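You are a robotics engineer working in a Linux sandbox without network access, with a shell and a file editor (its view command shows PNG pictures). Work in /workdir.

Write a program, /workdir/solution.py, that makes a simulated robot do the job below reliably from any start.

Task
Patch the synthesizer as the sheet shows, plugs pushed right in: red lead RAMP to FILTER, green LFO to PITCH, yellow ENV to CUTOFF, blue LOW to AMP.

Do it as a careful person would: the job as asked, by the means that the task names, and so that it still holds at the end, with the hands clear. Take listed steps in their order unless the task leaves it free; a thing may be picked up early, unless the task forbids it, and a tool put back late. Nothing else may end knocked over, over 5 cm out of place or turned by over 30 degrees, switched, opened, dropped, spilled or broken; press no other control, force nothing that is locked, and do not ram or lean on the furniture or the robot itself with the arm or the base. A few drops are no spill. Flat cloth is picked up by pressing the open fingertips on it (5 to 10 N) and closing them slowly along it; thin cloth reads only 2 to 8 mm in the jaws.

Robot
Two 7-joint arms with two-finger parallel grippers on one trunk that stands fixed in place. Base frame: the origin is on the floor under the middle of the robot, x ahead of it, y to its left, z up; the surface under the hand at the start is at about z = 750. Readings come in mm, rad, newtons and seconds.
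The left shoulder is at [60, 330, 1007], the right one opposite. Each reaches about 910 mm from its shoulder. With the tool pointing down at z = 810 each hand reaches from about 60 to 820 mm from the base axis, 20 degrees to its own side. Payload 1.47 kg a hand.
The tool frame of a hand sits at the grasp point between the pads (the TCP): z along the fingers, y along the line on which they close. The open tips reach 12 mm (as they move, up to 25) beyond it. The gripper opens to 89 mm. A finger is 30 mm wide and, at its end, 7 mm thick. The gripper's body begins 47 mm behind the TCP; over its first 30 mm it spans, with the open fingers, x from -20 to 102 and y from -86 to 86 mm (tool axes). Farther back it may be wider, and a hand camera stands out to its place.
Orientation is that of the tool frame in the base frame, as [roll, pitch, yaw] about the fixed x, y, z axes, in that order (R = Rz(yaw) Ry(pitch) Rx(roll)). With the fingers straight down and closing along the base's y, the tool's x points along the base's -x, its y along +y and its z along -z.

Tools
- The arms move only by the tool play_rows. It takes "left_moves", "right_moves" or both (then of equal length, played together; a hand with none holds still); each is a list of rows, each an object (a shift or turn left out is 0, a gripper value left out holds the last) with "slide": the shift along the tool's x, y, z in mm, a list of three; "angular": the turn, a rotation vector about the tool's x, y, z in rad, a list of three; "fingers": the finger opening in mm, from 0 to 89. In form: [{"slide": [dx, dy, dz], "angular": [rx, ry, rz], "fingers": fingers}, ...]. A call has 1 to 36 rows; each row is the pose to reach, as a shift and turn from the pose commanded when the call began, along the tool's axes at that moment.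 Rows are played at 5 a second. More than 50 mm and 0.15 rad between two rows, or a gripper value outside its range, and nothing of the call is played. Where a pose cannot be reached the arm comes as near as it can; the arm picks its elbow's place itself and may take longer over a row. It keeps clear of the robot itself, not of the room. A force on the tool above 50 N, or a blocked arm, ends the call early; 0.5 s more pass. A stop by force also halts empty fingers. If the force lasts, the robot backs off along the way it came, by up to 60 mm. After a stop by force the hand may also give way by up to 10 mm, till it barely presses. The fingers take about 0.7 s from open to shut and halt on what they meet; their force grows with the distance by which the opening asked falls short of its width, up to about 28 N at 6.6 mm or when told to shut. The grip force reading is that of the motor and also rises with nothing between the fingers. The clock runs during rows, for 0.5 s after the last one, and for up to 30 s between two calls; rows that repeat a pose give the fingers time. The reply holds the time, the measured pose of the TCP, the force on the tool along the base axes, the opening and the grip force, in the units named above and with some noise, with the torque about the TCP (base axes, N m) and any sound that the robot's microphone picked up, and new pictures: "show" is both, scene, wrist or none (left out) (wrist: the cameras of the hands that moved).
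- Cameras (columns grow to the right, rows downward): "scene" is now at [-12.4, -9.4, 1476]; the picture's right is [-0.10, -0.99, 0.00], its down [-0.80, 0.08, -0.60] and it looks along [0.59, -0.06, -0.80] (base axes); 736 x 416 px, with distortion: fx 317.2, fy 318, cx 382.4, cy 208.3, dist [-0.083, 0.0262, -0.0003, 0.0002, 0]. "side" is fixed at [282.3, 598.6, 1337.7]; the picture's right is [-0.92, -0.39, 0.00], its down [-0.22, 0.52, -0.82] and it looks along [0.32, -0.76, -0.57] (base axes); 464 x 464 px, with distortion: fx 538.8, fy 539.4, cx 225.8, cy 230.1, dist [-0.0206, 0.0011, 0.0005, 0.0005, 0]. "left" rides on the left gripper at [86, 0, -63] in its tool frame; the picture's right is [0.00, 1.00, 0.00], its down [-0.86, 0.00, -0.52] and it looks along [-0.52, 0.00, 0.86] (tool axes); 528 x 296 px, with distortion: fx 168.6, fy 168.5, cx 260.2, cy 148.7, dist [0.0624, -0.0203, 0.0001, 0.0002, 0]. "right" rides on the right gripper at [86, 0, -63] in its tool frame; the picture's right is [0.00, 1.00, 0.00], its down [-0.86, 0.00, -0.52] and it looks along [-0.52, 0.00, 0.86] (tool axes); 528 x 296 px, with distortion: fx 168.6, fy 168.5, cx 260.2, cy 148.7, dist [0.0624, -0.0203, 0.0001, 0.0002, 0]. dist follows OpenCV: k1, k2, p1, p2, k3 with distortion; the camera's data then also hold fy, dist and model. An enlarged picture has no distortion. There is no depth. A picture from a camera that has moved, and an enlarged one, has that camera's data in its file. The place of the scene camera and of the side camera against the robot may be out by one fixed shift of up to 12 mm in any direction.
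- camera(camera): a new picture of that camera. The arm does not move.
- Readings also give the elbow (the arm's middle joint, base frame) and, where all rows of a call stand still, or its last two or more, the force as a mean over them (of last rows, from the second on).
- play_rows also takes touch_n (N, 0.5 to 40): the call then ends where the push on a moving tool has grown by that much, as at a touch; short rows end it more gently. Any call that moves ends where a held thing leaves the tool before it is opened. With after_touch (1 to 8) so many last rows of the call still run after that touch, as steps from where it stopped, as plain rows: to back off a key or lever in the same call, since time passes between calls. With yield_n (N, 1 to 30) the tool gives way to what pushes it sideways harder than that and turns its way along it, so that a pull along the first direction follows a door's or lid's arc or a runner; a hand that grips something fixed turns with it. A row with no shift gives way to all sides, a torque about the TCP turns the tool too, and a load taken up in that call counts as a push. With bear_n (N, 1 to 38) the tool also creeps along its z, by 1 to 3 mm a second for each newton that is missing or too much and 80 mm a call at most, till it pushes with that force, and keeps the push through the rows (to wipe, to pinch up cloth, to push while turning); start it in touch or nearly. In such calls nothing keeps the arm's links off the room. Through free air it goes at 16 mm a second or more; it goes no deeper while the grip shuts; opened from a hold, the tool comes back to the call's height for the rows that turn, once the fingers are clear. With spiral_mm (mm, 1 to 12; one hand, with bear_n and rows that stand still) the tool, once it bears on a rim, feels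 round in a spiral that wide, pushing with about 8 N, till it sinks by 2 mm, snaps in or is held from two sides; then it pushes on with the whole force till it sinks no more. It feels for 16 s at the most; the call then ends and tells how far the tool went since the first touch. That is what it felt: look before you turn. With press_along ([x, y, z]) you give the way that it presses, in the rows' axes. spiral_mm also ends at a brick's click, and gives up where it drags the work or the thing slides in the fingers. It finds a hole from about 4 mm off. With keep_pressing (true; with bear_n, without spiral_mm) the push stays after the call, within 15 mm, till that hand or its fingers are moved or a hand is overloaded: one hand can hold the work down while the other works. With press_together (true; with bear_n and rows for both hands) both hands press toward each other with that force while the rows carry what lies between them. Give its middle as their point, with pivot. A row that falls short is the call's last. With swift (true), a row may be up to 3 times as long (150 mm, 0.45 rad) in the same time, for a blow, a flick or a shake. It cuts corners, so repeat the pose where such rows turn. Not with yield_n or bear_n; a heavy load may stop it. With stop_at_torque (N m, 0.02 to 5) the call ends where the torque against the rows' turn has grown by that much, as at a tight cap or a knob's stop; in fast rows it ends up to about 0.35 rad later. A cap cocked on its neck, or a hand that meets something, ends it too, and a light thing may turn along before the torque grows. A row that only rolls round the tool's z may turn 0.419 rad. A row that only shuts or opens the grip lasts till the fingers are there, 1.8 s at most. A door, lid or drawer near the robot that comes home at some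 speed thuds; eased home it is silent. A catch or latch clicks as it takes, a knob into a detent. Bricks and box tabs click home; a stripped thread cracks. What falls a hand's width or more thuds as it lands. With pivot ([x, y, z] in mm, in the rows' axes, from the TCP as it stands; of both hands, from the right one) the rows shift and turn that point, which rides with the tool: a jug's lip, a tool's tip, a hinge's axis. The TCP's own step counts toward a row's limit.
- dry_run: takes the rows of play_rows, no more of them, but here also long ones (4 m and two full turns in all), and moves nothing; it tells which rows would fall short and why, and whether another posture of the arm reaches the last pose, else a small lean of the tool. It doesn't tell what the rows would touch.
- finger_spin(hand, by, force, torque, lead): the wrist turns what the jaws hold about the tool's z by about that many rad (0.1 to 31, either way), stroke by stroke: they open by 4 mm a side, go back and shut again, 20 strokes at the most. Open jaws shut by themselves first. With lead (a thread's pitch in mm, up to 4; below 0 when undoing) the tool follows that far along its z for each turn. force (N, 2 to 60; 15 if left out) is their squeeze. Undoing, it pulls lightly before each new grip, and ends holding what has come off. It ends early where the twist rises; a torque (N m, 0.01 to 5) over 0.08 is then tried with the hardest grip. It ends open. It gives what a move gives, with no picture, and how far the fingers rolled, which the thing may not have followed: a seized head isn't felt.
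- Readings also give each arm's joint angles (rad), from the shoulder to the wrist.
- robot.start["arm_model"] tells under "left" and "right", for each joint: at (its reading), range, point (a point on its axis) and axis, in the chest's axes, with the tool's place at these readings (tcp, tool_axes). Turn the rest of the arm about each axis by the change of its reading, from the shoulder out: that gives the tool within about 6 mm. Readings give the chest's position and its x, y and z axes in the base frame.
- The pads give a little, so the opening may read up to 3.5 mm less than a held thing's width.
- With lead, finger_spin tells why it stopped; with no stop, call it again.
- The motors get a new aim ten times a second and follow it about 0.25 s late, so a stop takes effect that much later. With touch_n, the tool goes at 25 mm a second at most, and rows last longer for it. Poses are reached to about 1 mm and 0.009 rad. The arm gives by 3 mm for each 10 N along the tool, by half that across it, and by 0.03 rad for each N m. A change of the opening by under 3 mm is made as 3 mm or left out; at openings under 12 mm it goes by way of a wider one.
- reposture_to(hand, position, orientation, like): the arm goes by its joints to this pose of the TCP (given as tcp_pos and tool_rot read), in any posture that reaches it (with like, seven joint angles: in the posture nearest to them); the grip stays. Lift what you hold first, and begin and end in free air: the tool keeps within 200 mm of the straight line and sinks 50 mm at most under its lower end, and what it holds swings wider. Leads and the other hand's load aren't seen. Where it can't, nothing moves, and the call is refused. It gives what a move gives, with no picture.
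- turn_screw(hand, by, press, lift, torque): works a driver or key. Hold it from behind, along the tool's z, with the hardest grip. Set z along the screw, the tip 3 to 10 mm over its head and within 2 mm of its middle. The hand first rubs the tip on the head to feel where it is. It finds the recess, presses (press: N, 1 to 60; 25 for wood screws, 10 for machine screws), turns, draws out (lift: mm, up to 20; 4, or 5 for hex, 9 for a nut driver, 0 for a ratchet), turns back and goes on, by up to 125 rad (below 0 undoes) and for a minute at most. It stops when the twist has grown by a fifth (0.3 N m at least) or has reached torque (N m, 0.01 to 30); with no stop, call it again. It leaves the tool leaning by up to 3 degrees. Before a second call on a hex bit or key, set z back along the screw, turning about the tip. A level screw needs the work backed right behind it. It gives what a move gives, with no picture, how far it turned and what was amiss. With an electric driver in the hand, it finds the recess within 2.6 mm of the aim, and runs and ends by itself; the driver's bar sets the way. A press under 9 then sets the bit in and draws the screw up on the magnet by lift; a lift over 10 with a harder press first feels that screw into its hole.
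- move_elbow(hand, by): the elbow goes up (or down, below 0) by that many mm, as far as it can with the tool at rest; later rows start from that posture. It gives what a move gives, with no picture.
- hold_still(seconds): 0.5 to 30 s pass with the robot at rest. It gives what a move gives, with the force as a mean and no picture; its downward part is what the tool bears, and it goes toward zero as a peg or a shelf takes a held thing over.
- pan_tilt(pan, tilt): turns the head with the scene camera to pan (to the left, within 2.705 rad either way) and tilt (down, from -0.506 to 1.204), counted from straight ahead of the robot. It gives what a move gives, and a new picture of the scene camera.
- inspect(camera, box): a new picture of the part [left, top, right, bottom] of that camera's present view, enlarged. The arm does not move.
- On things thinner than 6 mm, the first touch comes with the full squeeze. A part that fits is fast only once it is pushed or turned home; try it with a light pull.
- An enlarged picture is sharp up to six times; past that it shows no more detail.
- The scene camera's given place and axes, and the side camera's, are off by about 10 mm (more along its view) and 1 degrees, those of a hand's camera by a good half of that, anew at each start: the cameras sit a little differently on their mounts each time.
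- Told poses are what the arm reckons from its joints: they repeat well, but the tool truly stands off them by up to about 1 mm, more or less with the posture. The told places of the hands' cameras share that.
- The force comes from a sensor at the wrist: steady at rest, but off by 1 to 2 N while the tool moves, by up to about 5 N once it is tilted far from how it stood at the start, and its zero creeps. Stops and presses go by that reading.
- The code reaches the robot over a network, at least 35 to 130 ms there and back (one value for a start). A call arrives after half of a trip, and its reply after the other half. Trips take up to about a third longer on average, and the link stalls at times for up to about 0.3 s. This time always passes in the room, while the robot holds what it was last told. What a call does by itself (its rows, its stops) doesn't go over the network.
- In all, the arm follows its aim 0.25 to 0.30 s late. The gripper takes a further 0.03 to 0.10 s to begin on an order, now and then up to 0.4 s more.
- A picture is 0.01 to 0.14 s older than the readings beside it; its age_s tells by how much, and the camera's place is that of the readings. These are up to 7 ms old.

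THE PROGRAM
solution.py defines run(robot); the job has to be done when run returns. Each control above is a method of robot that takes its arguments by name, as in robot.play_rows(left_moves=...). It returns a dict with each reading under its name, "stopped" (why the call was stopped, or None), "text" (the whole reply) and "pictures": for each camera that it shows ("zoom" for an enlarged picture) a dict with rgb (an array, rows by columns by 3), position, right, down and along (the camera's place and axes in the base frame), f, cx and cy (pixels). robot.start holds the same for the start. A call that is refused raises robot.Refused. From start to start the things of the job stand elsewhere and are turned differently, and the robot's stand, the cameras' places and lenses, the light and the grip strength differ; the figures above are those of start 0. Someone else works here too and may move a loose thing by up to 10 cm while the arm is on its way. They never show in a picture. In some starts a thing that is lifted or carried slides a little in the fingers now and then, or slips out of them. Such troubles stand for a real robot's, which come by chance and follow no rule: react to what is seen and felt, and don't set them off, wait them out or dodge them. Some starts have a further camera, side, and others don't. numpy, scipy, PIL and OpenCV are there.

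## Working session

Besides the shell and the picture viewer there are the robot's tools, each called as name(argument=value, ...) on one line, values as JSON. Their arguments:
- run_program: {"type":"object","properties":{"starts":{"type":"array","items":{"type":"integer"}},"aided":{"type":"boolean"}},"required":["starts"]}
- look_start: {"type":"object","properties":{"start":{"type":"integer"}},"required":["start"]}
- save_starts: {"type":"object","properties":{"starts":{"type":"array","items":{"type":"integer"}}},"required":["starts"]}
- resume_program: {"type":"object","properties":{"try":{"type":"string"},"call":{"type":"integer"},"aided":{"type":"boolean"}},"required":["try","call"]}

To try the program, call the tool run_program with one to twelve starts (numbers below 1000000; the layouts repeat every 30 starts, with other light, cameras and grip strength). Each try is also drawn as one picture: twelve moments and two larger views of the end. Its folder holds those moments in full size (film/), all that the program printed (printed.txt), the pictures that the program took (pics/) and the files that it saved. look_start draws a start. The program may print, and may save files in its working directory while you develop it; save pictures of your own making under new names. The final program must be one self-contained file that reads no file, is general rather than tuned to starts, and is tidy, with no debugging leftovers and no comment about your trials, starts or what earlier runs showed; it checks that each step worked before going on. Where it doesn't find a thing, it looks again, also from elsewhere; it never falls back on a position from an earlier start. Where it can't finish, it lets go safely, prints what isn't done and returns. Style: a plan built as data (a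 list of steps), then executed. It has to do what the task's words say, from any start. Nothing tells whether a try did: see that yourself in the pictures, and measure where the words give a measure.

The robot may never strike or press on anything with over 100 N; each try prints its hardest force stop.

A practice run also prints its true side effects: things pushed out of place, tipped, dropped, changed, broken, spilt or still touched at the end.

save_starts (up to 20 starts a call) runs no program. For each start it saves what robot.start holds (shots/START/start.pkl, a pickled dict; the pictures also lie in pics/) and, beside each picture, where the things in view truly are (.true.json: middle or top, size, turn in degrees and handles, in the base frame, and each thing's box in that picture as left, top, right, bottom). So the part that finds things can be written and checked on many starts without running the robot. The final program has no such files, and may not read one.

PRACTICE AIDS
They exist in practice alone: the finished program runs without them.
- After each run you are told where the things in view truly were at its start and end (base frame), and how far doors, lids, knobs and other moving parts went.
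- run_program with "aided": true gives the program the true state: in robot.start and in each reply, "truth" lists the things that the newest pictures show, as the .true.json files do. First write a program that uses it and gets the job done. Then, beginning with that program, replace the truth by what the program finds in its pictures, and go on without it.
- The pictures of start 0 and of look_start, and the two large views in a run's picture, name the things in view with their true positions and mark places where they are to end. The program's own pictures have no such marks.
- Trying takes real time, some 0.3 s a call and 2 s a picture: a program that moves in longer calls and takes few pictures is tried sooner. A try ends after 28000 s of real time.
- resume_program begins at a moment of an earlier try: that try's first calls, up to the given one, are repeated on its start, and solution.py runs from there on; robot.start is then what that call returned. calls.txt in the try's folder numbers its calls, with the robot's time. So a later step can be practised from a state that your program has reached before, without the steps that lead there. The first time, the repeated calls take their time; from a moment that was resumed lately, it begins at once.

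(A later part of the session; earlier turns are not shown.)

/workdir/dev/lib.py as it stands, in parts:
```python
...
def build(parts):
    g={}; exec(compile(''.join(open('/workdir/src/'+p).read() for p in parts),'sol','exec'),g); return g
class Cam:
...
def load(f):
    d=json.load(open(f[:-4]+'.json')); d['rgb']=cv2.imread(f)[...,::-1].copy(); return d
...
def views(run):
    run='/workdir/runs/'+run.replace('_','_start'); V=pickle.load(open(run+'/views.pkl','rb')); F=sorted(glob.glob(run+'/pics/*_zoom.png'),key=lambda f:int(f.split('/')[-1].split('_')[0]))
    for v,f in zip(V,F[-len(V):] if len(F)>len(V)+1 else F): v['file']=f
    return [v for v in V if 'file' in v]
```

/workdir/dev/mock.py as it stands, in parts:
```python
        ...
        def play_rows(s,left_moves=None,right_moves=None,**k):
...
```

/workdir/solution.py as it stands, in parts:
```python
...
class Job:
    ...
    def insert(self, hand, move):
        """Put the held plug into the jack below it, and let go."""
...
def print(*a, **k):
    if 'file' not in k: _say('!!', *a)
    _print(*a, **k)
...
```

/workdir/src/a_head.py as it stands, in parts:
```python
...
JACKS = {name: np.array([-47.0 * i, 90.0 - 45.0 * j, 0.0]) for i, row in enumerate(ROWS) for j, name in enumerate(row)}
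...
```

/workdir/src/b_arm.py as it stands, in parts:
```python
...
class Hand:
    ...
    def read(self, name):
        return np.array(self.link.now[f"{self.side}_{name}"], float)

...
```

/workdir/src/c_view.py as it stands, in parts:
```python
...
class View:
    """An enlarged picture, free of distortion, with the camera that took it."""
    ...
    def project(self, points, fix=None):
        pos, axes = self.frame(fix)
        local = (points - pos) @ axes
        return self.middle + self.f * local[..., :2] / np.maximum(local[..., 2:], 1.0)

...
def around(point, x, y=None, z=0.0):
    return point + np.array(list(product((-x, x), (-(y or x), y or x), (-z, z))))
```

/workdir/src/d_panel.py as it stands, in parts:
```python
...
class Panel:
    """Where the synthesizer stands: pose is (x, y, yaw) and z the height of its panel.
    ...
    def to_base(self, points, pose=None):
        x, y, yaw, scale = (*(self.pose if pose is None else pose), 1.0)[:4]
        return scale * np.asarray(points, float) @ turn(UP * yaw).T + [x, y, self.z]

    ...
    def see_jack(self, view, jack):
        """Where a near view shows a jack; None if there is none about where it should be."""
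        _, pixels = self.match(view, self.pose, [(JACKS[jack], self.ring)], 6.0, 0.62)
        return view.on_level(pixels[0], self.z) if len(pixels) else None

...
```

```bash
cd /workdir && cat dev/lib.py tmp/v.py tmp/o.sh tmp/j.py; ls runs | tail -30; ls runs/022_18 | head -30
```

```text
import sys,json,glob,pickle,cv2,numpy as np,time
np.set_printoptions(precision=2,suppress=True,linewidth=200)
def build(parts):
    g={}; exec(compile(''.join(open('/workdir/src/'+p).read() for p in parts),'sol','exec'),g); return g
class Cam:
    def __init__(s,name): s.name=name; s.fix=np.zeros(6); s.doubt=np.array([10,10,30,.0175,.0175,.0175])*(1 if name=='scene' else .6)
def load(f):
    d=json.load(open(f[:-4]+'.json')); d['rgb']=cv2.imread(f)[...,::-1].copy(); return d
def draw(G,im,view,plug,col=(255,255,255),k=1):
    s=G['Silhouette'].__new__(G['Silhouette']); s.view=view
    side,back=s.bearings(plug); along,radius,angle=G['OUTLINE'].T[:,:,None]
    P=plug.shoulder+along*plug.tail+radius*(np.cos(angle)*side+np.sin(angle)*back)
    for p in view.project(np.vstack([P,plug.shoulder-30*plug.tail])): cv2.circle(im,tuple(int(round(c)) for c in ((p+.5)*k-.5)*8),6,col,-1,cv2.LINE_AA,3)
def tile(ims,cols,out='/workdir/tmp/m.png'):
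    rows=[]
    for i in range(0,len(ims),cols):
        r=ims[i:i+cols];H=max(m.shape[0] for m in r)
        rows.append(np.hstack([np.pad(m,((0,H-m.shape[0]),(0,0),(0,0))) for m in r]))
    W=max(r.shape[1] for r in rows)
    cv2.imwrite(out,np.vstack([np.pad(r,((0,0),(0,W-r.shape[1]),(0,0))) for r in rows]))
def views(run):
    run='/workdir/runs/'+run.replace('_','_start'); V=pickle.load(open(run+'/views.pkl','rb')); F=sorted(glob.glob(run+'/pics/*_zoom.png'),key=lambda f:int(f.split('/')[-1].split('_')[0]))
    for v,f in zip(V,F[-len(V):] if len(F)>len(V)+1 else F): v['file']=f
    return [v for v in V if 'file' in v]
import sys; sys.path.insert(0,'/workdir/dev')
from lib import *
# usage: v.py cols scale run:n,n,tag ...
cols,sc=int(sys.argv[1]),float(sys.argv[2]); ims=[]
for a in sys.argv[3:]:
    run,sel=a.split(':'); V=views(run)
    for v in V:
        ok=False
        for s in sel.split(','):
            if s==str(v['n']) or s==v['tag'] or s==v['tag']+'.'+v['cam']: ok=True
            if '-' in s and int(s.split('-')[0])<=v['n']<=int(s.split('-')[1]): ok=True
        if ok:
            im=cv2.imread(v['file']); k=sc*528/im.shape[1]; im=cv2.resize(im,(int(528*sc),int(296*sc)),interpolation=cv2.INTER_AREA if k<1 else cv2.INTER_CUBIC)
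            cv2.putText(im,f"{a.split(':')[0][4:]}:{v['n']} {v['tag']}",(3,13),0,.45,(0,255,255)); ims.append(im)
tile(ims,cols)
#!/bin/bash
# short log of a run
for r in "$@"; do echo "#### $r"; grep -v "  cal \|survey\|  raised 4.0  \|inserted\|calibrated" /workdir/runs/${r/_/_start}/out.txt | python3 -c "
import sys,re
o='';last=''
nums=lambda s:','.join(str(round(float(x))) for x in re.findall(r'-?\d+\.?\d*',s))
for l in sys.stdin:
    m=re.match(r'\[(\d+) (\d+)\] +(.*)',l)
    if not m: continue
    n,t,s=m.groups()
    if s.startswith('=='): o+='\n'+n+' '+s.split()[2]
    elif s.startswith('grasp'): g=re.match(r'grasp (.)\w+ lean (\S+) \((.*?)\) cost (\S+) (RELOC)? *\[ *(\S+) +(\S+)',s); last=f' {g[1]} L{g[2]}'+('' if g[3]=='0.0, 28, 6.0' else ' '+g[3])+f' {g[5] or \"\"}({float(g[6]):.0f},{float(g[7]):.0f})'
    elif s.startswith('shut'): o+=last
    elif s.startswith('laid'): o+=' lay('+','.join(nums(s).split(',')[:2])+')'
    elif s.startswith('carried'): o+=' az'+s.split()[2]
    elif s.startswith('jack'): o+=' J?' if 'None' in s else ''
    elif s.startswith('hold'): o+=' t'+(re.findall(r'tilt (\d+)',s) or ['X'])[0]+(' CORD' if 'CORD' in s else '')
    elif s.startswith('hole'): o+=' h('+nums(s)+')'+('' if 'True' in s else 'NO')
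    elif s.startswith('*') and 'bear_n' in s: o+=' ok' if 'snap ' in s and 'force on' not in s else f' [{n}: '+re.search(r', ([\d.]+)\] F',s)[1]+(' snap 50N]' if 'snap ' in s else ' NO]')
    elif s.startswith('put down'): o+=' put('+nums(s)+')'
    elif s.startswith('REFUSED'): o+=' R'
    elif s.startswith('raised'): o+=' CAUGHT' if 'CAUGHT' in s else ''
    elif s.startswith('case lifted'): o+=' lifted'
    elif s.startswith('!!'): o+=' | '+n+' '+s.split(': ',1)[-1][:45]
    else: o+=' | '+n+' '+s[:130]
print(o.strip())"; done
import sys,re; sys.path.insert(0,'/workdir/dev')
from lib import *
G=build(['a_head.py','b_arm.py','c_view.py','d_panel.py','e_plugs.py','f_bench.py']); globals().update(G)
def mk(v):
    c=Cam(v['cam']); c.fix=v['fix']; return View(c,load(v['file']))
for run in sys.argv[1:]:
    log=open('/workdir/runs/'+run.replace('_','_start')+'/out.txt').read()
    steps=[(int(a),b) for a,b in re.findall(r'\[(\d+) \d+\] ==  \w+ (\w+)',log)]
    seen={int(a):b for a,b in re.findall(r'\[(\d+) \d+\]   jack (.*)',log)}
    for v in views(run):
        if v['tag']!='aim': continue
        jack=[b for a,b in steps if a<v['n']][-1]; view=mk(v); p=Panel(); p.pose,p.z=v['panel']
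        mark=JACKS[jack]; o=[]
        image=p.shades(view,p.to_base(np.zeros(3)),0.4)
        for half in (10.,8.):
            slack=6.; x=half+slack; grid=p.to_base(panel_grid(-x,x,-x,x,.5)+mark)
            r=np.hypot(*panel_grid(-half,half,-half,half,.5)[...,:2].T).astype(np.float32)
            pat=blurred(((r>3.8)&(r<9.2)).astype(np.float32),1.5)
            sc,cell=peak(cv2.matchTemplate(view.sample(image,grid),pat,cv2.TM_CCOEFF_NORMED))
            o.append(f"{sc:.2f} {None if cell is None else cell*.5-slack}")
        print(run,v['n'],jack,'in' if view.shows(view.project(grid[[0,0,-1,-1],[0,-1,0,-1]])).all() else 'OUT',*o,'| was',seen.get(v['n']))
013_start20
014_start18
014_start21
014_start23
014_start24
014_start29
014_start3
014_start5
014_start6
014_start7
014_start9
015_start5
016_start5
017_start5
018_start5
019_start5
020_start9
021_start5
022_start11
022_start13
022_start18
022_start21
022_start23
022_start24
022_start3
022_start4
022_start5
022_start6
022_start7
022_start9ls: cannot access 'runs/022_18': No such file or directory
```

```bash
cd /workdir && tmp/o.sh 022_18 022_4 022_7; python3 tmp/v.py 4 0.7 022_18:aim
```

```text
#### 022_18
36 FILTER l L9 (453,253) CAUGHT lifted lay(346,-3) az-90 t1 h(0,-1,12) [81: 840.2 NO] ok
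93 RAMP l L9 (375,21) az-83 J? R put(503,270,778) | 118 the RAMP jack is not where it was
123 RAMP l L9 (486,266) R az-83 t1 h(1,0,14) ok
155 PITCH l L9 (460,162) CAUGHT lifted lay(358,8) az-83 t5 h(1,1,19) ok
208 LFO l L9 (380,87) az22 J? put(376,36,778) | 234 the LFO jack is not where it was
239 LFO l L9 (367,25) az23 J? put(375,35,780) | 264 the LFO jack is not where it was
269 LFO l L9 (379,26) az22 J? put(374,-4,780) | 294 the LFO jack is not where it was
299 LFO l L9 (432,23) az23 J? put(374,-5,779) | 325 the LFO jack is not where it was
330 LFO l L9 (420,18) az22 J? put(374,-5,780) | 355 the LFO jack is not where it was
360 LFO l L9 (407,-5) az22 J? put(373,-45,780) | 386 the LFO jack is not where it was | 391 push a green plug into LFO; push a yellow plu
#### 022_4
35 FILTER l L9 (479,272) lay(284,97) az-90 t2 h(1,0,18) ok
74 RAMP l L9 (384,74) az-82 t0 h(-1,0,12) ok
105 PITCH l L9 (480,227) lay(297,176) az-90 t3 h(1,0,19) ok
144 LFO l L15 (366,131) az23 t1 h(1,0,18) ok
179 CUTOFF r L9 (528,-188) lay(274,7) az97 J? put(336,183,778) | 211 the CUTOFF jack is not where it was
216 CUTOFF r L15 (341,64) lay(293,75) az98 t1 h(2,1,21) ok
258 ENV r L15 (365,34) az82 tX h(5,-2,26) [288: 846.3 NO] put(333,144,780) | 296 the yellow plug did not snap into ENV
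301 ENV r L15 (329,145) R az82 J? put(333,145,782) | 327 the ENV jack is not where it was
332 ENV r L15 (313,127) R az83 J? t0 CORD h(-1,0,19) [355: 835.3 NO] ok
366 AMP r L15 (404,-229) lay(275,-2) az105 t1 h(-3,1,17) ok
406 LOW r L9 (355,-14) az105 J? t0 CORD h(-1,0,20) [429: 835.5 NO] [433: 838.3 NO] put(504,-213,781) | 442 the blue plug did not snap into LOW
447 LOW | 457 pinch [538.5 -69.2 806.2] 0 ('right', array([545.2, -77.3, 836.5]), array(5.5))
465 LOW r L9 (507,-192) az105 J? put(487,-238,778) | 490 the LOW jack is not where it was
495 LOW r L9 (466,-265) az105 J? t1 CORD h(-2,-2,19) [519: 842.1 NO] [523: 837.0 NO] put(493,-234,781) | 532 the blue plug did not snap into LOW
537 LOW | 547 pinch [538.5 -69.2 806.2] 0 ('right', array([543.7, -78.3, 832.3]), array(3.1))
555 LOW r L15 (469,-247) az75 t0 CORD h(1,1,20) ok | 591 !! The synthesizer is patched.
#### 022_7
36 FILTER l L15 (389,174) lay(301,-25) az-90 t2 h(-6,0,21) [75: 847.0 NO] put(336,110,787) | 83 the red plug did not snap into FILTER
88 FILTER l L21 (315,132) lay(310,-60) | 110 *  271.8 carry reposture_to l [376.8, 23.7, 970.5] F[-1.2, 0.6, -0.3] op 0.0 22.3 q[ 1.3 -0.5 -0.6  2.7  1.1  0.3 -1.7]  thud stop | 110 the lead slipped out of the left hand
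115 FILTER r L9 (298,-21) lay(332,143) R az53 J? R put(340,-21,782) | 149 the FILTER jack is not where it was
154 FILTER r L9 (322,-38) lay(332,143) R az53 J? R put(340,-20,793) | 188 the FILTER jack is not where it was
193 FILTER | 204 a finger came down on something beside the pl
209 FILTER | 209 no grasp | 219 pinch [331.1 -38.7 757.1] 65 ('right', array([397. ,  10.8, 776.1]), array(3.6)) lay(315,112) put(399,21,776) | 239 push a red plug into FILTER; push a red plug
```

View /workdir/tmp/m.png

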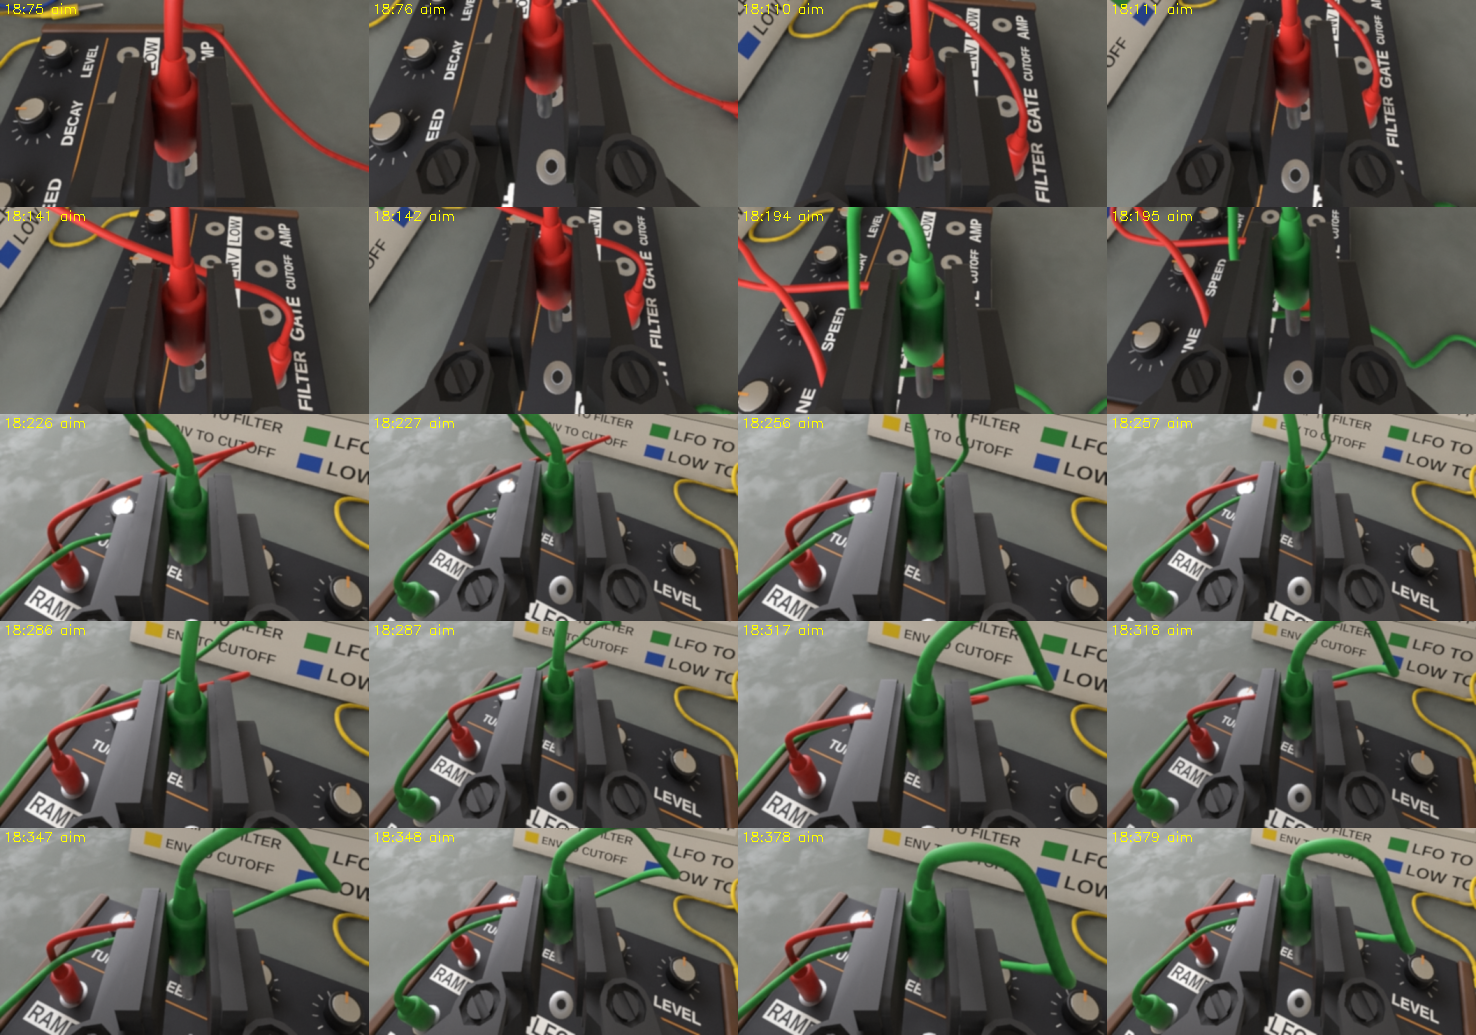

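```bash
cd /workdir && python3 tmp/j.py 022_18 022_7 022_21 022_23 022_24 022_4 2>&1 | grep -v "was \["
```

```text
022_18 75 FILTER OUT 0.00 None 0.00 None | was None
022_18 110 RAMP OUT 0.00 None 0.00 None | was None
022_18 111 RAMP in 0.93 [-1.06  0.2 ] 0.91 [-1.03  0.16] | was None
022_18 141 RAMP OUT 0.00 None 0.00 None | was None
022_18 194 PITCH OUT 0.00 None 0.00 None | was None
022_18 226 LFO OUT 0.04 None 0.19 None | was None
022_18 227 LFO in 0.90 [ 0.65 -0.42] 0.85 [ 0.55 -0.62] | was None
022_18 256 LFO OUT 0.05 None 0.19 None | was None
022_18 257 LFO OUT 0.89 [ 1.19 -0.44] 0.85 [ 1.08 -0.63] | was None
022_18 286 LFO OUT 0.05 None 0.19 None | was None
022_18 287 LFO in 0.89 [ 0.73 -0.39] 0.85 [ 0.62 -0.58] | was None
022_18 317 LFO OUT 0.05 None 0.19 None | was None
022_18 318 LFO in 0.89 [ 0.75 -0.3 ] 0.85 [ 0.65 -0.48] | was None
022_18 347 LFO OUT 0.02 None 0.17 None | was None
022_18 348 LFO in 0.90 [ 0.74 -0.37] 0.85 [ 0.65 -0.55] | was None
022_18 378 LFO OUT 0.05 None 0.19 None | was None
022_18 379 LFO in 0.90 [ 0.75 -0.51] 0.85 [ 0.65 -0.68] | was None
022_7 61 FILTER OUT 0.24 [-0.03 -4.67] 0.18 None | was None
022_7 141 FILTER OUT 0.23 None 0.25 [ 0.67 -1.8 ] | was None
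022_7 142 FILTER in 0.75 [-0.16  0.07] 0.71 [-0.44 -0.04] | was None
022_7 180 FILTER OUT 0.23 None 0.25 [-0.18 -1.19] | was None
022_7 181 FILTER in 0.77 [-0.34  0.51] 0.73 [-0.62  0.4 ] | was None
022_21 61 FILTER OUT 0.03 None 0.18 [ 4.06 -1.9 ] | was None
022_21 62 FILTER OUT 0.81 [-1.3   1.47] 0.74 [-1.49  1.3 ] | was None
022_21 97 FILTER OUT 0.70 [0.78 0.23] 0.72 [0.66 0.19] | was None
022_21 145 FILTER OUT 0.74 [-1.88 -0.59] 0.73 [-2.14 -0.8 ] | was None
022_21 175 RAMP OUT 0.57 [-0.88 -0.58] 0.57 [-0.69 -0.76] | was None
022_21 214 PITCH OUT 0.13 None 0.19 [-2.41 -0.41] | was None
022_21 245 LFO OUT 0.21 [0.51 1.84] 0.18 None | was None
022_21 284 CUTOFF OUT 0.10 None 0.18 [-1.83 -0.67] | was None
022_21 314 ENV OUT 0.49 [0.09 0.35] 0.41 [0.08 0.47] | was None
022_21 384 AMP OUT 0.39 None 0.21 None | was None
022_23 61 FILTER OUT 0.70 [-0.15 -2.49] 0.80 [-0.1  -2.42] | was None
022_23 92 RAMP OUT 0.84 [ 0.93 -1.39] 0.82 [ 0.96 -1.46] | was None
022_23 131 PITCH OUT 0.68 [-0.28 -2.42] 0.77 [-0.23 -2.36] | was None
022_23 162 LFO OUT 0.83 [ 0.39 -0.29] 0.78 [ 0.25 -0.48] | was None
022_23 217 CUTOFF OUT 0.10 [0.69 2.1 ] 0.17 [-0.26  0.35] | was None
022_23 218 CUTOFF in 0.43 None 0.26 [-2.43 -2.61] | was None
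022_23 255 CUTOFF OUT 0.65 [-1.17  0.35] 0.58 [-1.24  0.08] | was None
022_23 286 ENV OUT 0.89 [0.56 1.49] 0.87 [0.45 1.4 ] | was None
022_23 334 AMP OUT 0.16 [-0.76  1.82] 0.20 [-0.18  1.08] | was None
022_23 369 LOW OUT 0.17 [0.08 1.5 ] 0.20 [0.72 0.63] | was None
022_24 61 FILTER OUT 0.06 [ 5.42 -5.59] 0.18 [-0.31 -3.93] | was None
022_24 154 RAMP OUT 0.28 [-1.45 -0.24] 0.29 [-0.51  0.1 ] | was None
022_24 155 RAMP in 0.28 [-1.45 -0.22] 0.28 [-0.5   0.17] | was None
022_4 60 FILTER OUT 0.18 None 0.21 [-1.17  0.49] | was None
022_4 91 RAMP OUT 0.05 [ 5.51 -3.14] 0.18 [-0.35 -2.  ] | was None
022_4 130 PITCH OUT 0.15 [-1.13 -0.69] 0.21 [-1.15  0.18] | was None
022_4 161 LFO OUT 0.82 [ 0.38 -0.81] 0.82 [ 0.27 -1.02] | was None
022_4 204 CUTOFF OUT 0.00 None 0.00 None | was None
022_4 205 CUTOFF in 0.89 [-0.07  0.84] 0.88 [-0.14  0.73] | was None
022_4 241 CUTOFF OUT 0.00 None 0.12 None | was None
022_4 278 ENV OUT 0.17 [1.35 1.24] 0.21 [1.31 0.1 ] | was None
022_4 320 ENV OUT 0.13 None 0.18 [2.08 0.59] | was None
022_4 321 ENV in 0.51 [1.24 0.98] 0.42 [1.16 1.15] | was None
022_4 349 ENV OUT 0.10 None 0.17 [ 1.59 -0.37] | was None
022_4 350 ENV in 0.48 [ 1.11 -1.53] 0.57 [ 0.84 -0.06] | was None
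022_4 391 AMP OUT 0.08 [-0.16  3.11] 0.19 [-0.49  2.17] | was None
022_4 423 LOW OUT 0.00 None 0.00 None | was None
022_4 424 LOW OUT 0.32 [-1.33 -1.58] 0.32 None | was None
022_4 482 LOW OUT 0.00 None 0.00 None | was None
022_4 483 LOW OUT 0.89 [0.84 0.83] 0.86 [0.73 0.78] | was None
022_4 513 LOW OUT 0.00 None 0.00 None | was None
022_4 514 LOW OUT 0.51 [1.18 0.9 ] 0.37 [0.65 0.08] | was None
022_4 573 LOW OUT 0.24 [ 1.05 -0.09] 0.17 None | was None
```

```bash
cd /workdir && cat > tmp/j2.py <<'E'
import sys,re; sys.path.insert(0,'/workdir/dev')
from lib import *
G=build(['a_head.py','b_arm.py','c_view.py','d_panel.py','e_plugs.py','f_bench.py']); globals().update(G)
def mk(v):
    c=Cam(v['cam']); c.fix=v['fix']; return View(c,load(v['file']))
for run in sys.argv[1:]:
    log=open('/workdir/runs/'+run.replace('_','_start')+'/out.txt').read()
    steps=[(int(a),b) for a,b in re.findall(r'\[(\d+) \d+\] ==  \w+ (\w+)',log)]
    seen={int(a):b for a,b in re.findall(r'\[(\d+) \d+\]   jack (.*)',log)}
    for v in views(run):
        if v['tag']!='aim' or seen.get(v['n'])!='None': continue
        jack=[b for a,b in steps if a<v['n']][-1]; view=mk(v); p=Panel(); p.pose,p.z=v['panel']
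        r=p.see_jack(view,jack)
        grid=p.to_base(around(JACKS[jack],16))
        print(run,v['n'],jack,None if r is None else r-p.to_base(JACKS[jack]),view.size,view.project(grid)[:,1].max().round(1))
E
python3 tmp/j2.py 022_18 022_7 022_21 022_23 022_24 022_4; grep -n "jack\|hold" runs/022_start18/out.txt | head -20; diff <(cat src/{a_head,b_arm,c_view,d_panel,e_plugs,f_bench,g_job,z_dev}.py) solution.py | head
```

```text
022_18 111 RAMP None [528 296] 300.1
022_18 227 LFO None [528 296] 300.2
022_18 257 LFO None [528 296] 302.5
022_18 287 LFO None [528 296] 299.4
022_18 318 LFO None [528 296] 301.6
022_18 348 LFO None [528 296] 301.5
022_18 379 LFO None [528 296] 298.7
022_7 142 FILTER None [528 296] 300.2
022_7 181 FILTER None [528 296] 299.9
022_21 62 FILTER None [528 296] 309.0
022_23 218 CUTOFF None [528 296] 251.3
022_24 155 RAMP None [528 296] 236.8
022_4 205 CUTOFF None [528 296] 297.6
022_4 321 ENV None [528 296] 257.3
022_4 350 ENV None [528 296] 253.9
022_4 424 LOW None [528 296] 307.4
022_4 483 LOW None [528 296] 304.4
022_4 514 LOW None [528 296] 305.0
15:[76 147]   jack [-2.8 -0.4  0. ]
16:[76 147]   hold err [ 0.1 -0.2  0.6] tilt 1/0 
27:[111 241]   jack None
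30:[118 258] !! push a red plug into RAMP: the RAMP jack is not where it was
38:[142 298]   jack [-1.1  0.4  0. ]
39:[142 298]   hold err [-0.3  0.2  0.7] tilt 1/0 
53:[195 424]   jack [-2.5  0.6  0. ]
54:[195 424]   hold err [-0.4  0.3  0.9] tilt 5/0 
64:[227 487]   jack None
66:[234 503] !! push a green plug into LFO: the LFO jack is not where it was
73:[257 542]   jack None
75:[264 558] !! push a green plug into LFO: the LFO jack is not where it was
82:[287 596]   jack None
84:[294 612] !! push a green plug into LFO: the LFO jack is not where it was
91:[318 653]   jack None
93:[325 669] !! push a green plug into LFO: the LFO jack is not where it was
100:[348 708]   jack None
102:[355 723] !! push a green plug into LFO: the LFO jack is not where it was
109:[379 764]   jack None
111:[386 779] !! push a green plug into LFO: the LFO jack is not where it was
```

```bash
cd /workdir && python3 tmp/v.py 3 0.95 022_23:218 022_24:155 022_4:279,321,350,424,514,574,483
```

```text
(no output)
```

View /workdir/tmp/m.png

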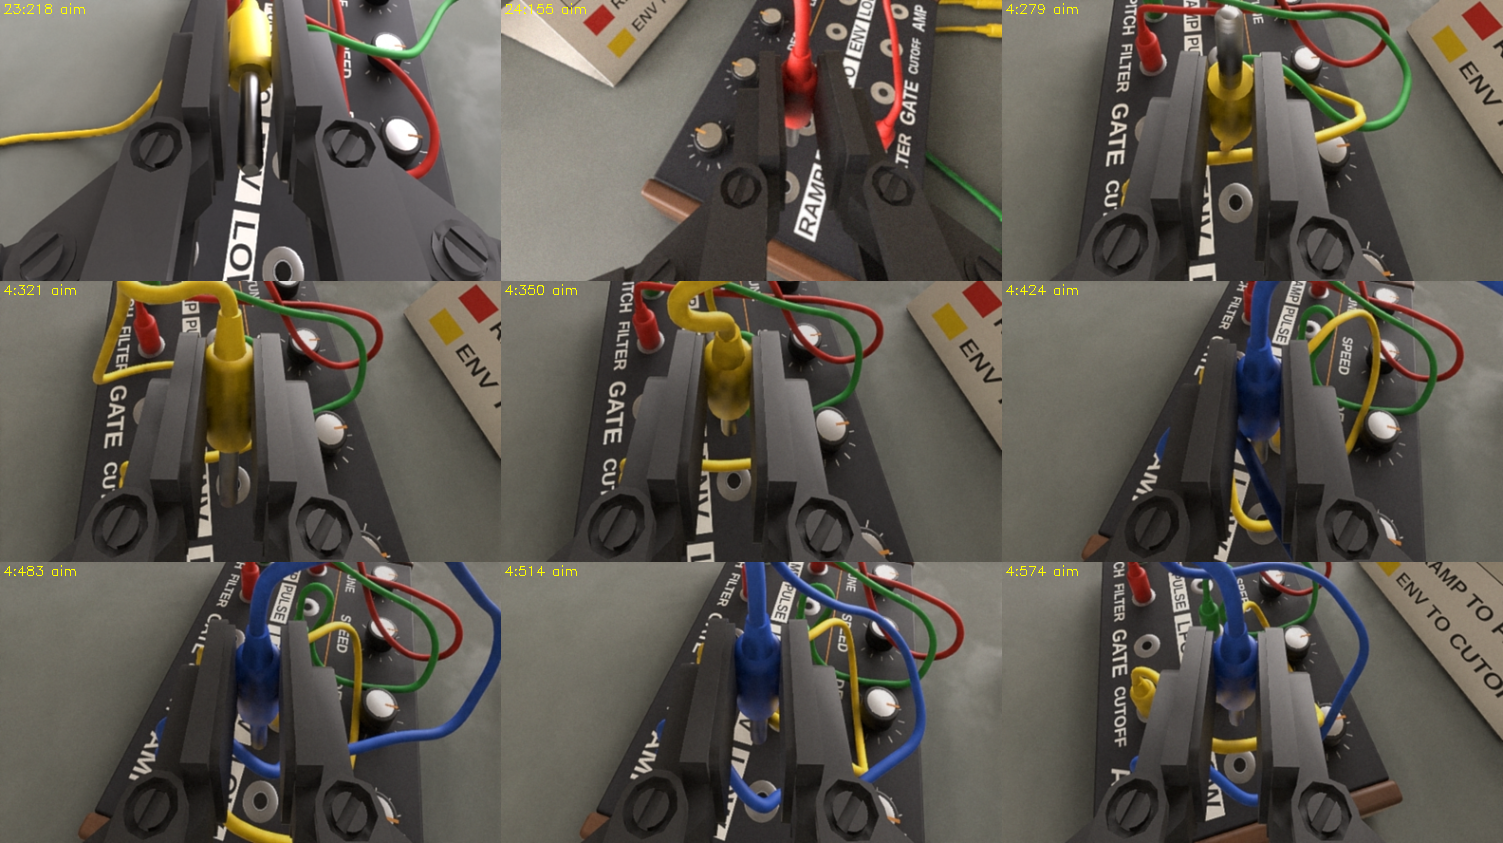

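```bash
cd /workdir && for a in 6:157,170 13:126,138 18:77,86 23:336,345; do r=${a%:*}; echo "## $r"; sed -n ${a#*:}p runs/022_start$r/calls.log | cut -c1-420 | sed 's/ q\[[^]]*\]//'; done; echo; sed -n 258,269p runs/022_start13/calls.log | cut -c1-250
```

```text
## 6
157 351.0 carry reposture_to l [561.7, 119.7, 942.2] F[0.1, 0.5, -1.2] op 14.0 26.4    
158 351.8 carry play_rows l [561.6, 119.5, 943.0] F[0.0, 0.5, -1.1] op 14.0 27.0    
159 None aim inspect 
160 None aim inspect 
161 355.7 insert play_rows l [558.8, 119.9, 874.4] F[-0.2, 0.3, -1.6] op 14.0 26.8 {'touch_n': 6.0}   
162 356.9 find_hole play_rows l [559.7, 118.7, 867.8] F[-0.1, 0.3, -1.6] op 14.0 26.9 {'touch_n': 4.0}   
163 360.5 find_hole play_rows l [560.2, 120.7, 857.4] F[-0.4, 0.9, -1.1] op 14.0 26.6 {'touch_n': 3.0}  stopped in row 15 (left hand): the force on the tool changed by as much as was asked; the commanded pose now l 
164 369.5 find_hole play_rows l [559.4, 121.8, 844.3] F[0.2, 0.8, -0.3] op 14.0 26.8 {'bear_n': 4.0}  stopped in row 4 (left hand): it sank and bears again, or is held from two sides; the commanded pose is now th [[-0.9, 1.3, -7.8]]
165 386.7 push_home play_rows l [559.0, 121.9, 841.6] F[0.2, -1.5, 6.3] op 14.0 27.3 {'bear_n': 25}   [[-0.4, 0.0, -2.5]]
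166 388.8 push_home play_rows l [559.0, 122.0, 841.7] F[-0.3, 0.4, -1.1] op 19.5 0.1    
167 389.8 push_home play_rows l [558.5, 123.5, 845.0] F[-0.1, 0.1, -1.3] op 19.5 0.1    
168 391.5 push_home play_rows l [558.4, 123.4, 844.9] F[0.0, 0.0, -1.2] op 13.5 26.3    
169 401.8 push_home play_rows l [557.2, 124.7, 830.1] F[-0.5, 0.7, -0.5] op 13.5 26.8 {'bear_n': 25} snap stopped in row 4 (left hand): it sank and bears again, or is held from two sides; the commanded pose is now th [[-1.4, 0.9, -14.8]]
170 403.5 insert play_rows l [557.2, 124.7, 830.1] F[-0.1, 0.2, -1.3] op 23.7 0.0    
## 13
126 265.4 lay_out play_rows l [261.7, 105.1, 1074.8] F[-0.3, -0.2, -0.5] op 13.6 27.8    
127 268.0 lay_out play_rows l [361.8, 109.5, 990.8] F[-0.5, -0.4, -0.4] op 13.6 27.6    
128 269.9 carry reposture_to l [456.8, 26.8, 940.4] F[-1.2, 0.0, -0.9] op 13.6 28.0    
129 270.7 carry play_rows l [456.6, 26.8, 940.7] F[-1.0, 0.0, -0.9] op 13.6 28.6    
130 None aim inspect 
131 None aim inspect 
132 274.3 insert play_rows l [456.3, 26.4, 872.9] F[-0.3, -0.3, -0.3] op 13.6 28.1 {'touch_n': 6.0}   
133 275.5 find_hole play_rows l [457.0, 26.1, 866.0] F[-0.4, -0.2, -0.4] op 13.6 28.5 {'touch_n': 4.0}   
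134 280.6 find_hole play_rows l [456.0, 25.5, 850.6] F[-1.8, 0.1, 0.9] op 13.6 27.7 {'touch_n': 3.0}  stopped in row 23 (left hand): the force on the tool changed by as much as was asked; the commanded pose now l 
135 288.6 find_hole play_rows l [455.9, 26.8, 842.5] F[-0.6, -0.4, 0.9] op 13.6 28.0 {'bear_n': 4.0}  stopped in row 4 (left hand): it sank and bears again, or is held from two sides; the commanded pose is now th [[-0.1, 1.2, -7.9]]
136 305.8 push_home play_rows l [453.8, 27.0, 840.0] F[-2.0, -0.9, 7.0] op 13.6 27.6 {'bear_n': 25}   [[-2.1, -0.1, -2.4]]
137 307.8 push_home play_rows l [453.8, 27.0, 840.0] F[-0.4, -0.3, -0.1] op 19.5 0.0    
138 308.8 push_home play_rows l [455.9, 29.1, 843.9] F[-0.6, -0.2, -0.1] op 19.5 0.0    
## 18
77 150.8 insert play_rows l [559.4, 80.3, 873.7] F[0.8, 0.3, -0.4] op 14.1 28.1 {'touch_n': 6.0}   
78 152.0 find_hole play_rows l [560.3, 80.3, 866.5] F[0.9, 0.1, -0.4] op 14.1 27.8 {'touch_n': 4.0}   
79 155.6 find_hole play_rows l [559.9, 79.4, 855.9] F[1.4, -0.6, -0.7] op 14.1 28.1 {'touch_n': 3.0}  stopped in row 15 (left hand): the force on the tool changed by as much as was asked; the commanded pose now l 
80 164.3 find_hole play_rows l [558.9, 80.0, 843.3] F[1.5, -0.2, 1.0] op 14.1 28.0 {'bear_n': 4.0}  stopped in row 4 (left hand): it sank and bears again, or is held from two sides; the commanded pose is now th [[-0.8, 0.2, -7.1]]
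81 181.5 push_home play_rows l [557.6, 80.2, 840.2] F[-5.1, 1.7, 14.7] op 14.1 28.2 {'bear_n': 25}   [[-1.5, 0.0, -2.4]]
82 183.5 push_home play_rows l [557.6, 80.2, 840.2] F[0.8, 0.2, -0.1] op 19.6 0.1    
83 184.5 push_home play_rows l [558.8, 82.3, 841.1] F[0.6, 0.3, 0.0] op 19.6 0.0    
84 186.1 push_home play_rows l [558.0, 82.2, 841.2] F[-1.9, 0.0, 0.5] op 13.7 27.8    
85 194.8 push_home play_rows l [558.3, 82.3, 827.7] F[0.1, -0.6, -0.1] op 13.7 28.3 {'bear_n': 25} snap stopped in row 4 (left hand): it sank and bears again, or is held from two sides; the commanded pose is now th [[0.3, 0.2, -13.4]]
86 196.4 insert play_rows l [558.5, 82.4, 827.7] F[0.6, 0.3, 0.1] op 23.7 0.1    
## 23
336 786.0 insert play_rows r [535.1, -218.3, 872.4] F[1.2, -0.8, 0.5] op 14.0 27.7 {'touch_n': 6.0}   
337 787.2 find_hole play_rows r [534.8, -217.3, 865.6] F[1.5, -0.6, 0.5] op 14.0 27.9 {'touch_n': 4.0}   
338 792.6 find_hole play_rows r [535.9, -218.4, 849.4] F[1.3, -0.1, 1.1] op 14.0 27.2 {'touch_n': 3.0}  stopped in row 24 (right hand): the force on the tool changed by as much as was asked; the commanded pose now  
339 803.4 find_hole play_rows r [534.5, -219.0, 842.4] F[1.6, -0.7, 1.0] op 14.0 28.3 {'bear_n': 4.0}  stopped in row 4 (right hand): it sank and bears again, or is held from two sides; the commanded pose is now t [[-1.4, -0.7, -6.9]]
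340 820.6 push_home play_rows r [535.3, -219.0, 839.9] F[-3.2, -9.6, 10.1] op 14.0 28.0 {'bear_n': 25}   [[0.7, 0.2, -1.8]]
341 823.1 push_home play_rows r [535.1, -219.1, 839.9] F[1.5, -0.7, 0.4] op 19.6 0.1    
342 824.1 push_home play_rows r [535.2, -212.8, 843.9] F[1.1, -0.7, 0.5] op 19.6 0.1    
343 825.8 push_home play_rows r [535.1, -213.0, 843.9] F[0.7, -1.1, 0.5] op 13.6 28.3    
344 834.8 push_home play_rows r [534.7, -214.2, 832.2] F[0.7, -0.2, 2.0] op 13.6 28.1 {'bear_n': 25} snap stopped in row 4 (right hand): it sank and bears again, or is held from two sides; the commanded pose is now t [[-0.3, -0.9, -11.7]]
345 836.5 insert play_rows r [534.7, -214.2, 832.2] F[1.3, -0.2, 0.7] op 24.4 0.1    

258 468.7 pick_up play_rows l [460.2, 21.5, 951.4] F[-0.3, -0.3, -0.5] op 23.7 0.1 q[ 0.7  0.6 -0.6  1.9  1.4  1.9 -2.5]    
259 469.7 pick_up play_rows l [460.3, 22.0, 931.3] F[-0.2, -0.4, -0.4] op 23.7 0.0 q[ 0.7  0.6 -0.6  1.9  1.4  1.9 -2.5]    
260 471.1 pick_up play_rows l [460.4, 21.9, 931.4] F[-0.4, -0.2, -0.3] op 19.5 0.0 q[ 0.7  0.6 -0.6  1.9  1.4  1.9 -2.5]    
261 474.5 pick_up play_rows l [460.9, 21.8, 866.7] F[-0.4, -0.3, -0.2] op 19.5 0.0 q[ 0.7  0.8 -0.6  1.8  1.4  1.9 -2.6] {'touch_n': 4.0}   
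262 None pick_up inspect 
263 476.3 close_on play_rows l [462.8, 20.1, 843.7] F[-0.5, -0.1, -0.7] op 19.5 0.1 q[ 0.6  0.9 -0.5  1.6  1.3  2.  -2.6] {'touch_n': 4.0}   
264 478.7 close_on play_rows l [464.5, 19.9, 831.6] F[-0.5, -0.1, -0.2] op 19.5 0.1 q[ 0.6  1.  -0.5  1.6  1.3  2.  -2.6] {'touch_n': 4.0}   
265 480.2 close_on play_rows l [463.3, 20.6, 831.8] F[-3.0, 2.2, 0.5] op 14.1 27.8 q[ 0.6  0.9 -0.5  1.6  1.3  2.  -2.6]    
266 481.2 plug_in play_rows l [463.3, 20.8, 834.0] F[-1.8, 1.8, 2.8] op 14.1 27.8 q[ 0.6  0.9 -0.5  1.6  1.3  2.  -2.6] {'touch_n': 4.0}  stopped in row 1 (left hand): the force on the tool changed by as much as was asked; the commanded pose now li 
267 484.1 carry reposture_to l [484.8, 95.8, 1116.1] F[-0.2, -0.2, -0.4] op 14.1 28.0 q[ 0.5  0.2 -0.2  1.4  0.4  1.8 -1.1]  pop  
268 487.1 carry reposture_to l [491.7, 105.2, 976.6] F[-0.1, -0.1, -0.5] op 14.1 28.0 q[ 0.7  0.4  0.1  1.6 -0.6  1.7  0.7]    
269 489.8 carry reposture_to l [482.8, -90.8, 940.3] F[0.3, 0.2, -0.7] op 13.6 28.5 q[ 0.9  0.6  0.3  1.7 -1.5  1.6  2.4]    
```

```bash
cd /workdir && cp solution.py tmp/sol_022.py && cat > solution.py <<'E'
import numpy as np
from scipy.spatial.transform import Rotation as Rot
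def run(robot):
    r=robot.start; s='left'
    def go(dz,step,touch):
        nonlocal r
        R=Rot.from_euler('xyz',r[s+'_tool_rot']).as_matrix(); n=int(abs(dz)/step)
        rows=[{'slide':(np.array([0,0,dz*k/n])@R).tolist()} for k in range(1,n+1)]
        r=robot.play_rows(**{s+'_moves':rows+rows[-1:]*2},touch_n=touch)
        print(dz,r[s+'_tcp_pos'],r[s+'_wrist_force'],r.get('heard'),(r['stopped'] or '')[:60])
    for k in range(9): go(-2,0.7,28)
    go(3,1,30)
    for k in range(7): go(2.5,0.7,30)
    go(30,3,30)
E
ls runs/022_start18 | head; grep -n "" runs/022_start18/calls.txt | sed -n 79,83p | cut -c1-160
```

```text
calls.log
calls.txt
film
film.png
out.txt
pics
printed.txt
solution.py
views.pkl
79:79 155.6 s play_rows
80:80 164.3 s play_rows
81:81 181.5 s play_rows
82:82 183.5 s play_rows
83:83 184.5 s play_rows
```

resume_program(try="022_start18", call=80, aided=true)

```text
start 18: the program ran to its end; ended at 193 s after 18 calls; force stops 0; side effects: red patch a is still touched; picture: runs/023_start18/film.png
truly, at the start (base frame, mm): red patch lead middle [569.0, 178.0, 753.0]; red plug middle [458.0, 250.0, 757.0], turned 66.0 degrees; red plug middle [441.0, 212.0, 757.0], turned 66.0 degrees; green patch lead middle [553.0, 179.0, 756.0]; green plug middle [466.0, 153.0, 757.0], turned 70.0 degrees; green plug middle [452.0, 113.0, 757.0], turned 70.0 degrees; yellow patch lead middle [767.0, -136.0, 773.0]; yellow plug middle [678.0, -155.0, 757.0], turned 103.0 degrees; yellow plug middle [687.0, -195.0, 757.0], turned 103.0 degrees; blue patch lead middle [735.0, -262.0, 753.0]; blue plug middle [612.0, -276.0, 757.0], turned 102.0 degrees; blue plug middle [621.0, -317.0, 757.0], turned 102.0 degrees; synthesizer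 tune knob middle [666.0, 96.0, 814.0], turned to 135.0 degrees (shut 0.0, open 270.0); synthesizer level knob middle [661.0, -72.0, 814.0], turned to 135.0 degrees (shut 0.0, open 270.0); patch synthesizer middle [608.0, 13.0, 779.0], turned -92.0 degrees; synthesizer speed knob middle [665.0, 40.0, 814.0], turned to 135.0 degrees (shut 0.0, open 270.0)
truly, at the end (base frame, mm): red patch lead middle [523.0, -29.0, 835.0]; red plug middle [559.0, 59.0, 857.0], turned 4.0 degrees; red plug middle [378.0, 16.0, 758.0], turned 65.0 degrees; green patch lead middle [555.0, 175.0, 754.0]; green plug middle [465.0, 159.0, 757.0], turned 63.0 degrees; green plug middle [452.0, 113.0, 757.0], turned 68.0 degrees; yellow patch lead middle [767.0, -136.0, 773.0]; yellow plug middle [678.0, -155.0, 757.0], turned 103.0 degrees; yellow plug middle [687.0, -195.0, 757.0], turned 103.0 degrees; blue patch lead middle [735.0, -262.0, 753.0]; blue plug middle [612.0, -276.0, 757.0], turned 102.0 degrees; blue plug middle [621.0, -317.0, 757.0], turned 102.0 degrees; synthesizer tune knob middle [666.0, 95.0, 814.0], turned to 135.0 degrees (shut 0.0, open 270.0); patch synthesizer middle [607.0, 13.0, 779.0], turned -92.0 degrees; synthesizer speed knob middle [664.0, 39.0, 814.0], turned to 135.0 degrees (shut 0.0, open 270.0); synthesizer decay knob middle [662.0, -17.0, 814.0], turned to 135.0 degrees (shut 0.0, open 270.0)
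truly, parts that move: synthesizer tune knob turns from 0 (shut) to 270 (open) degrees: 135 at the start, 135 to 135 on the way, 135 at the end; synthesizer level knob turns from 0 (shut) to 270 (open) degrees: 135 at the start, 135 to 135 on the way, 135 at the end; synthesizer speed knob turns from 0 (shut) to 270 (open) degrees: 135 at the start, 135 to 135 on the way, 135 at the end; synthesizer decay knob turns from 0 (shut) to 270 (open) degrees: 135 at the start, 135 to 135 on the way, 135 at the end
-2 [559.2, 80.1, 843.0] [0.0, 1.0, 4.6] None 
-2 [559.2, 80.0, 842.6] [-0.9, 1.7, 7.3] None 
-2 [559.2, 80.1, 841.9] [-1.6, 2.3, 9.6] None 
-2 [559.2, 80.3, 841.1] [-2.4, 2.9, 12.1] None 
-2 [559.4, 80.1, 840.5] [-3.6, 3.5, 15.4] None 
-2 [559.3, 79.8, 835.4] [-1.7, 2.1, 8.8] None 
-2 [559.3, 80.0, 833.6] [-1.8, 2.3, 8.7] None 
-2 [559.2, 79.8, 831.0] [-1.9, 2.3, 8.7] snap 
-2 [559.3, 79.9, 830.6] [-2.8, 3.2, 12.0] None 
3 [559.3, 79.8, 830.6] [-1.0, 1.5, 6.7] None 
2.5 [559.2, 79.6, 830.7] [1.0, -0.1, 0.5] None 
2.5 [559.2, 79.5, 830.8] [1.8, -0.6, -7.3] None 
2.5 [559.3, 79.5, 833.2] [1.1, 0.5, -9.8] None 
2.5 [559.4, 79.5, 836.7] [0.8, 0.7, -9.7] None 
2.5 [559.7, 79.5, 838.7] [0.6, 0.8, -9.7] None 
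2.5 [559.6, 79.8, 844.3] [-0.5, 1.6, 1.0] None 
2.5 [559.5, 79.7, 844.4] [1.4, -0.1, -3.3] None 
30 [559.2, 80.2, 875.2] [0.7, 0.2, -0.4] pop
```

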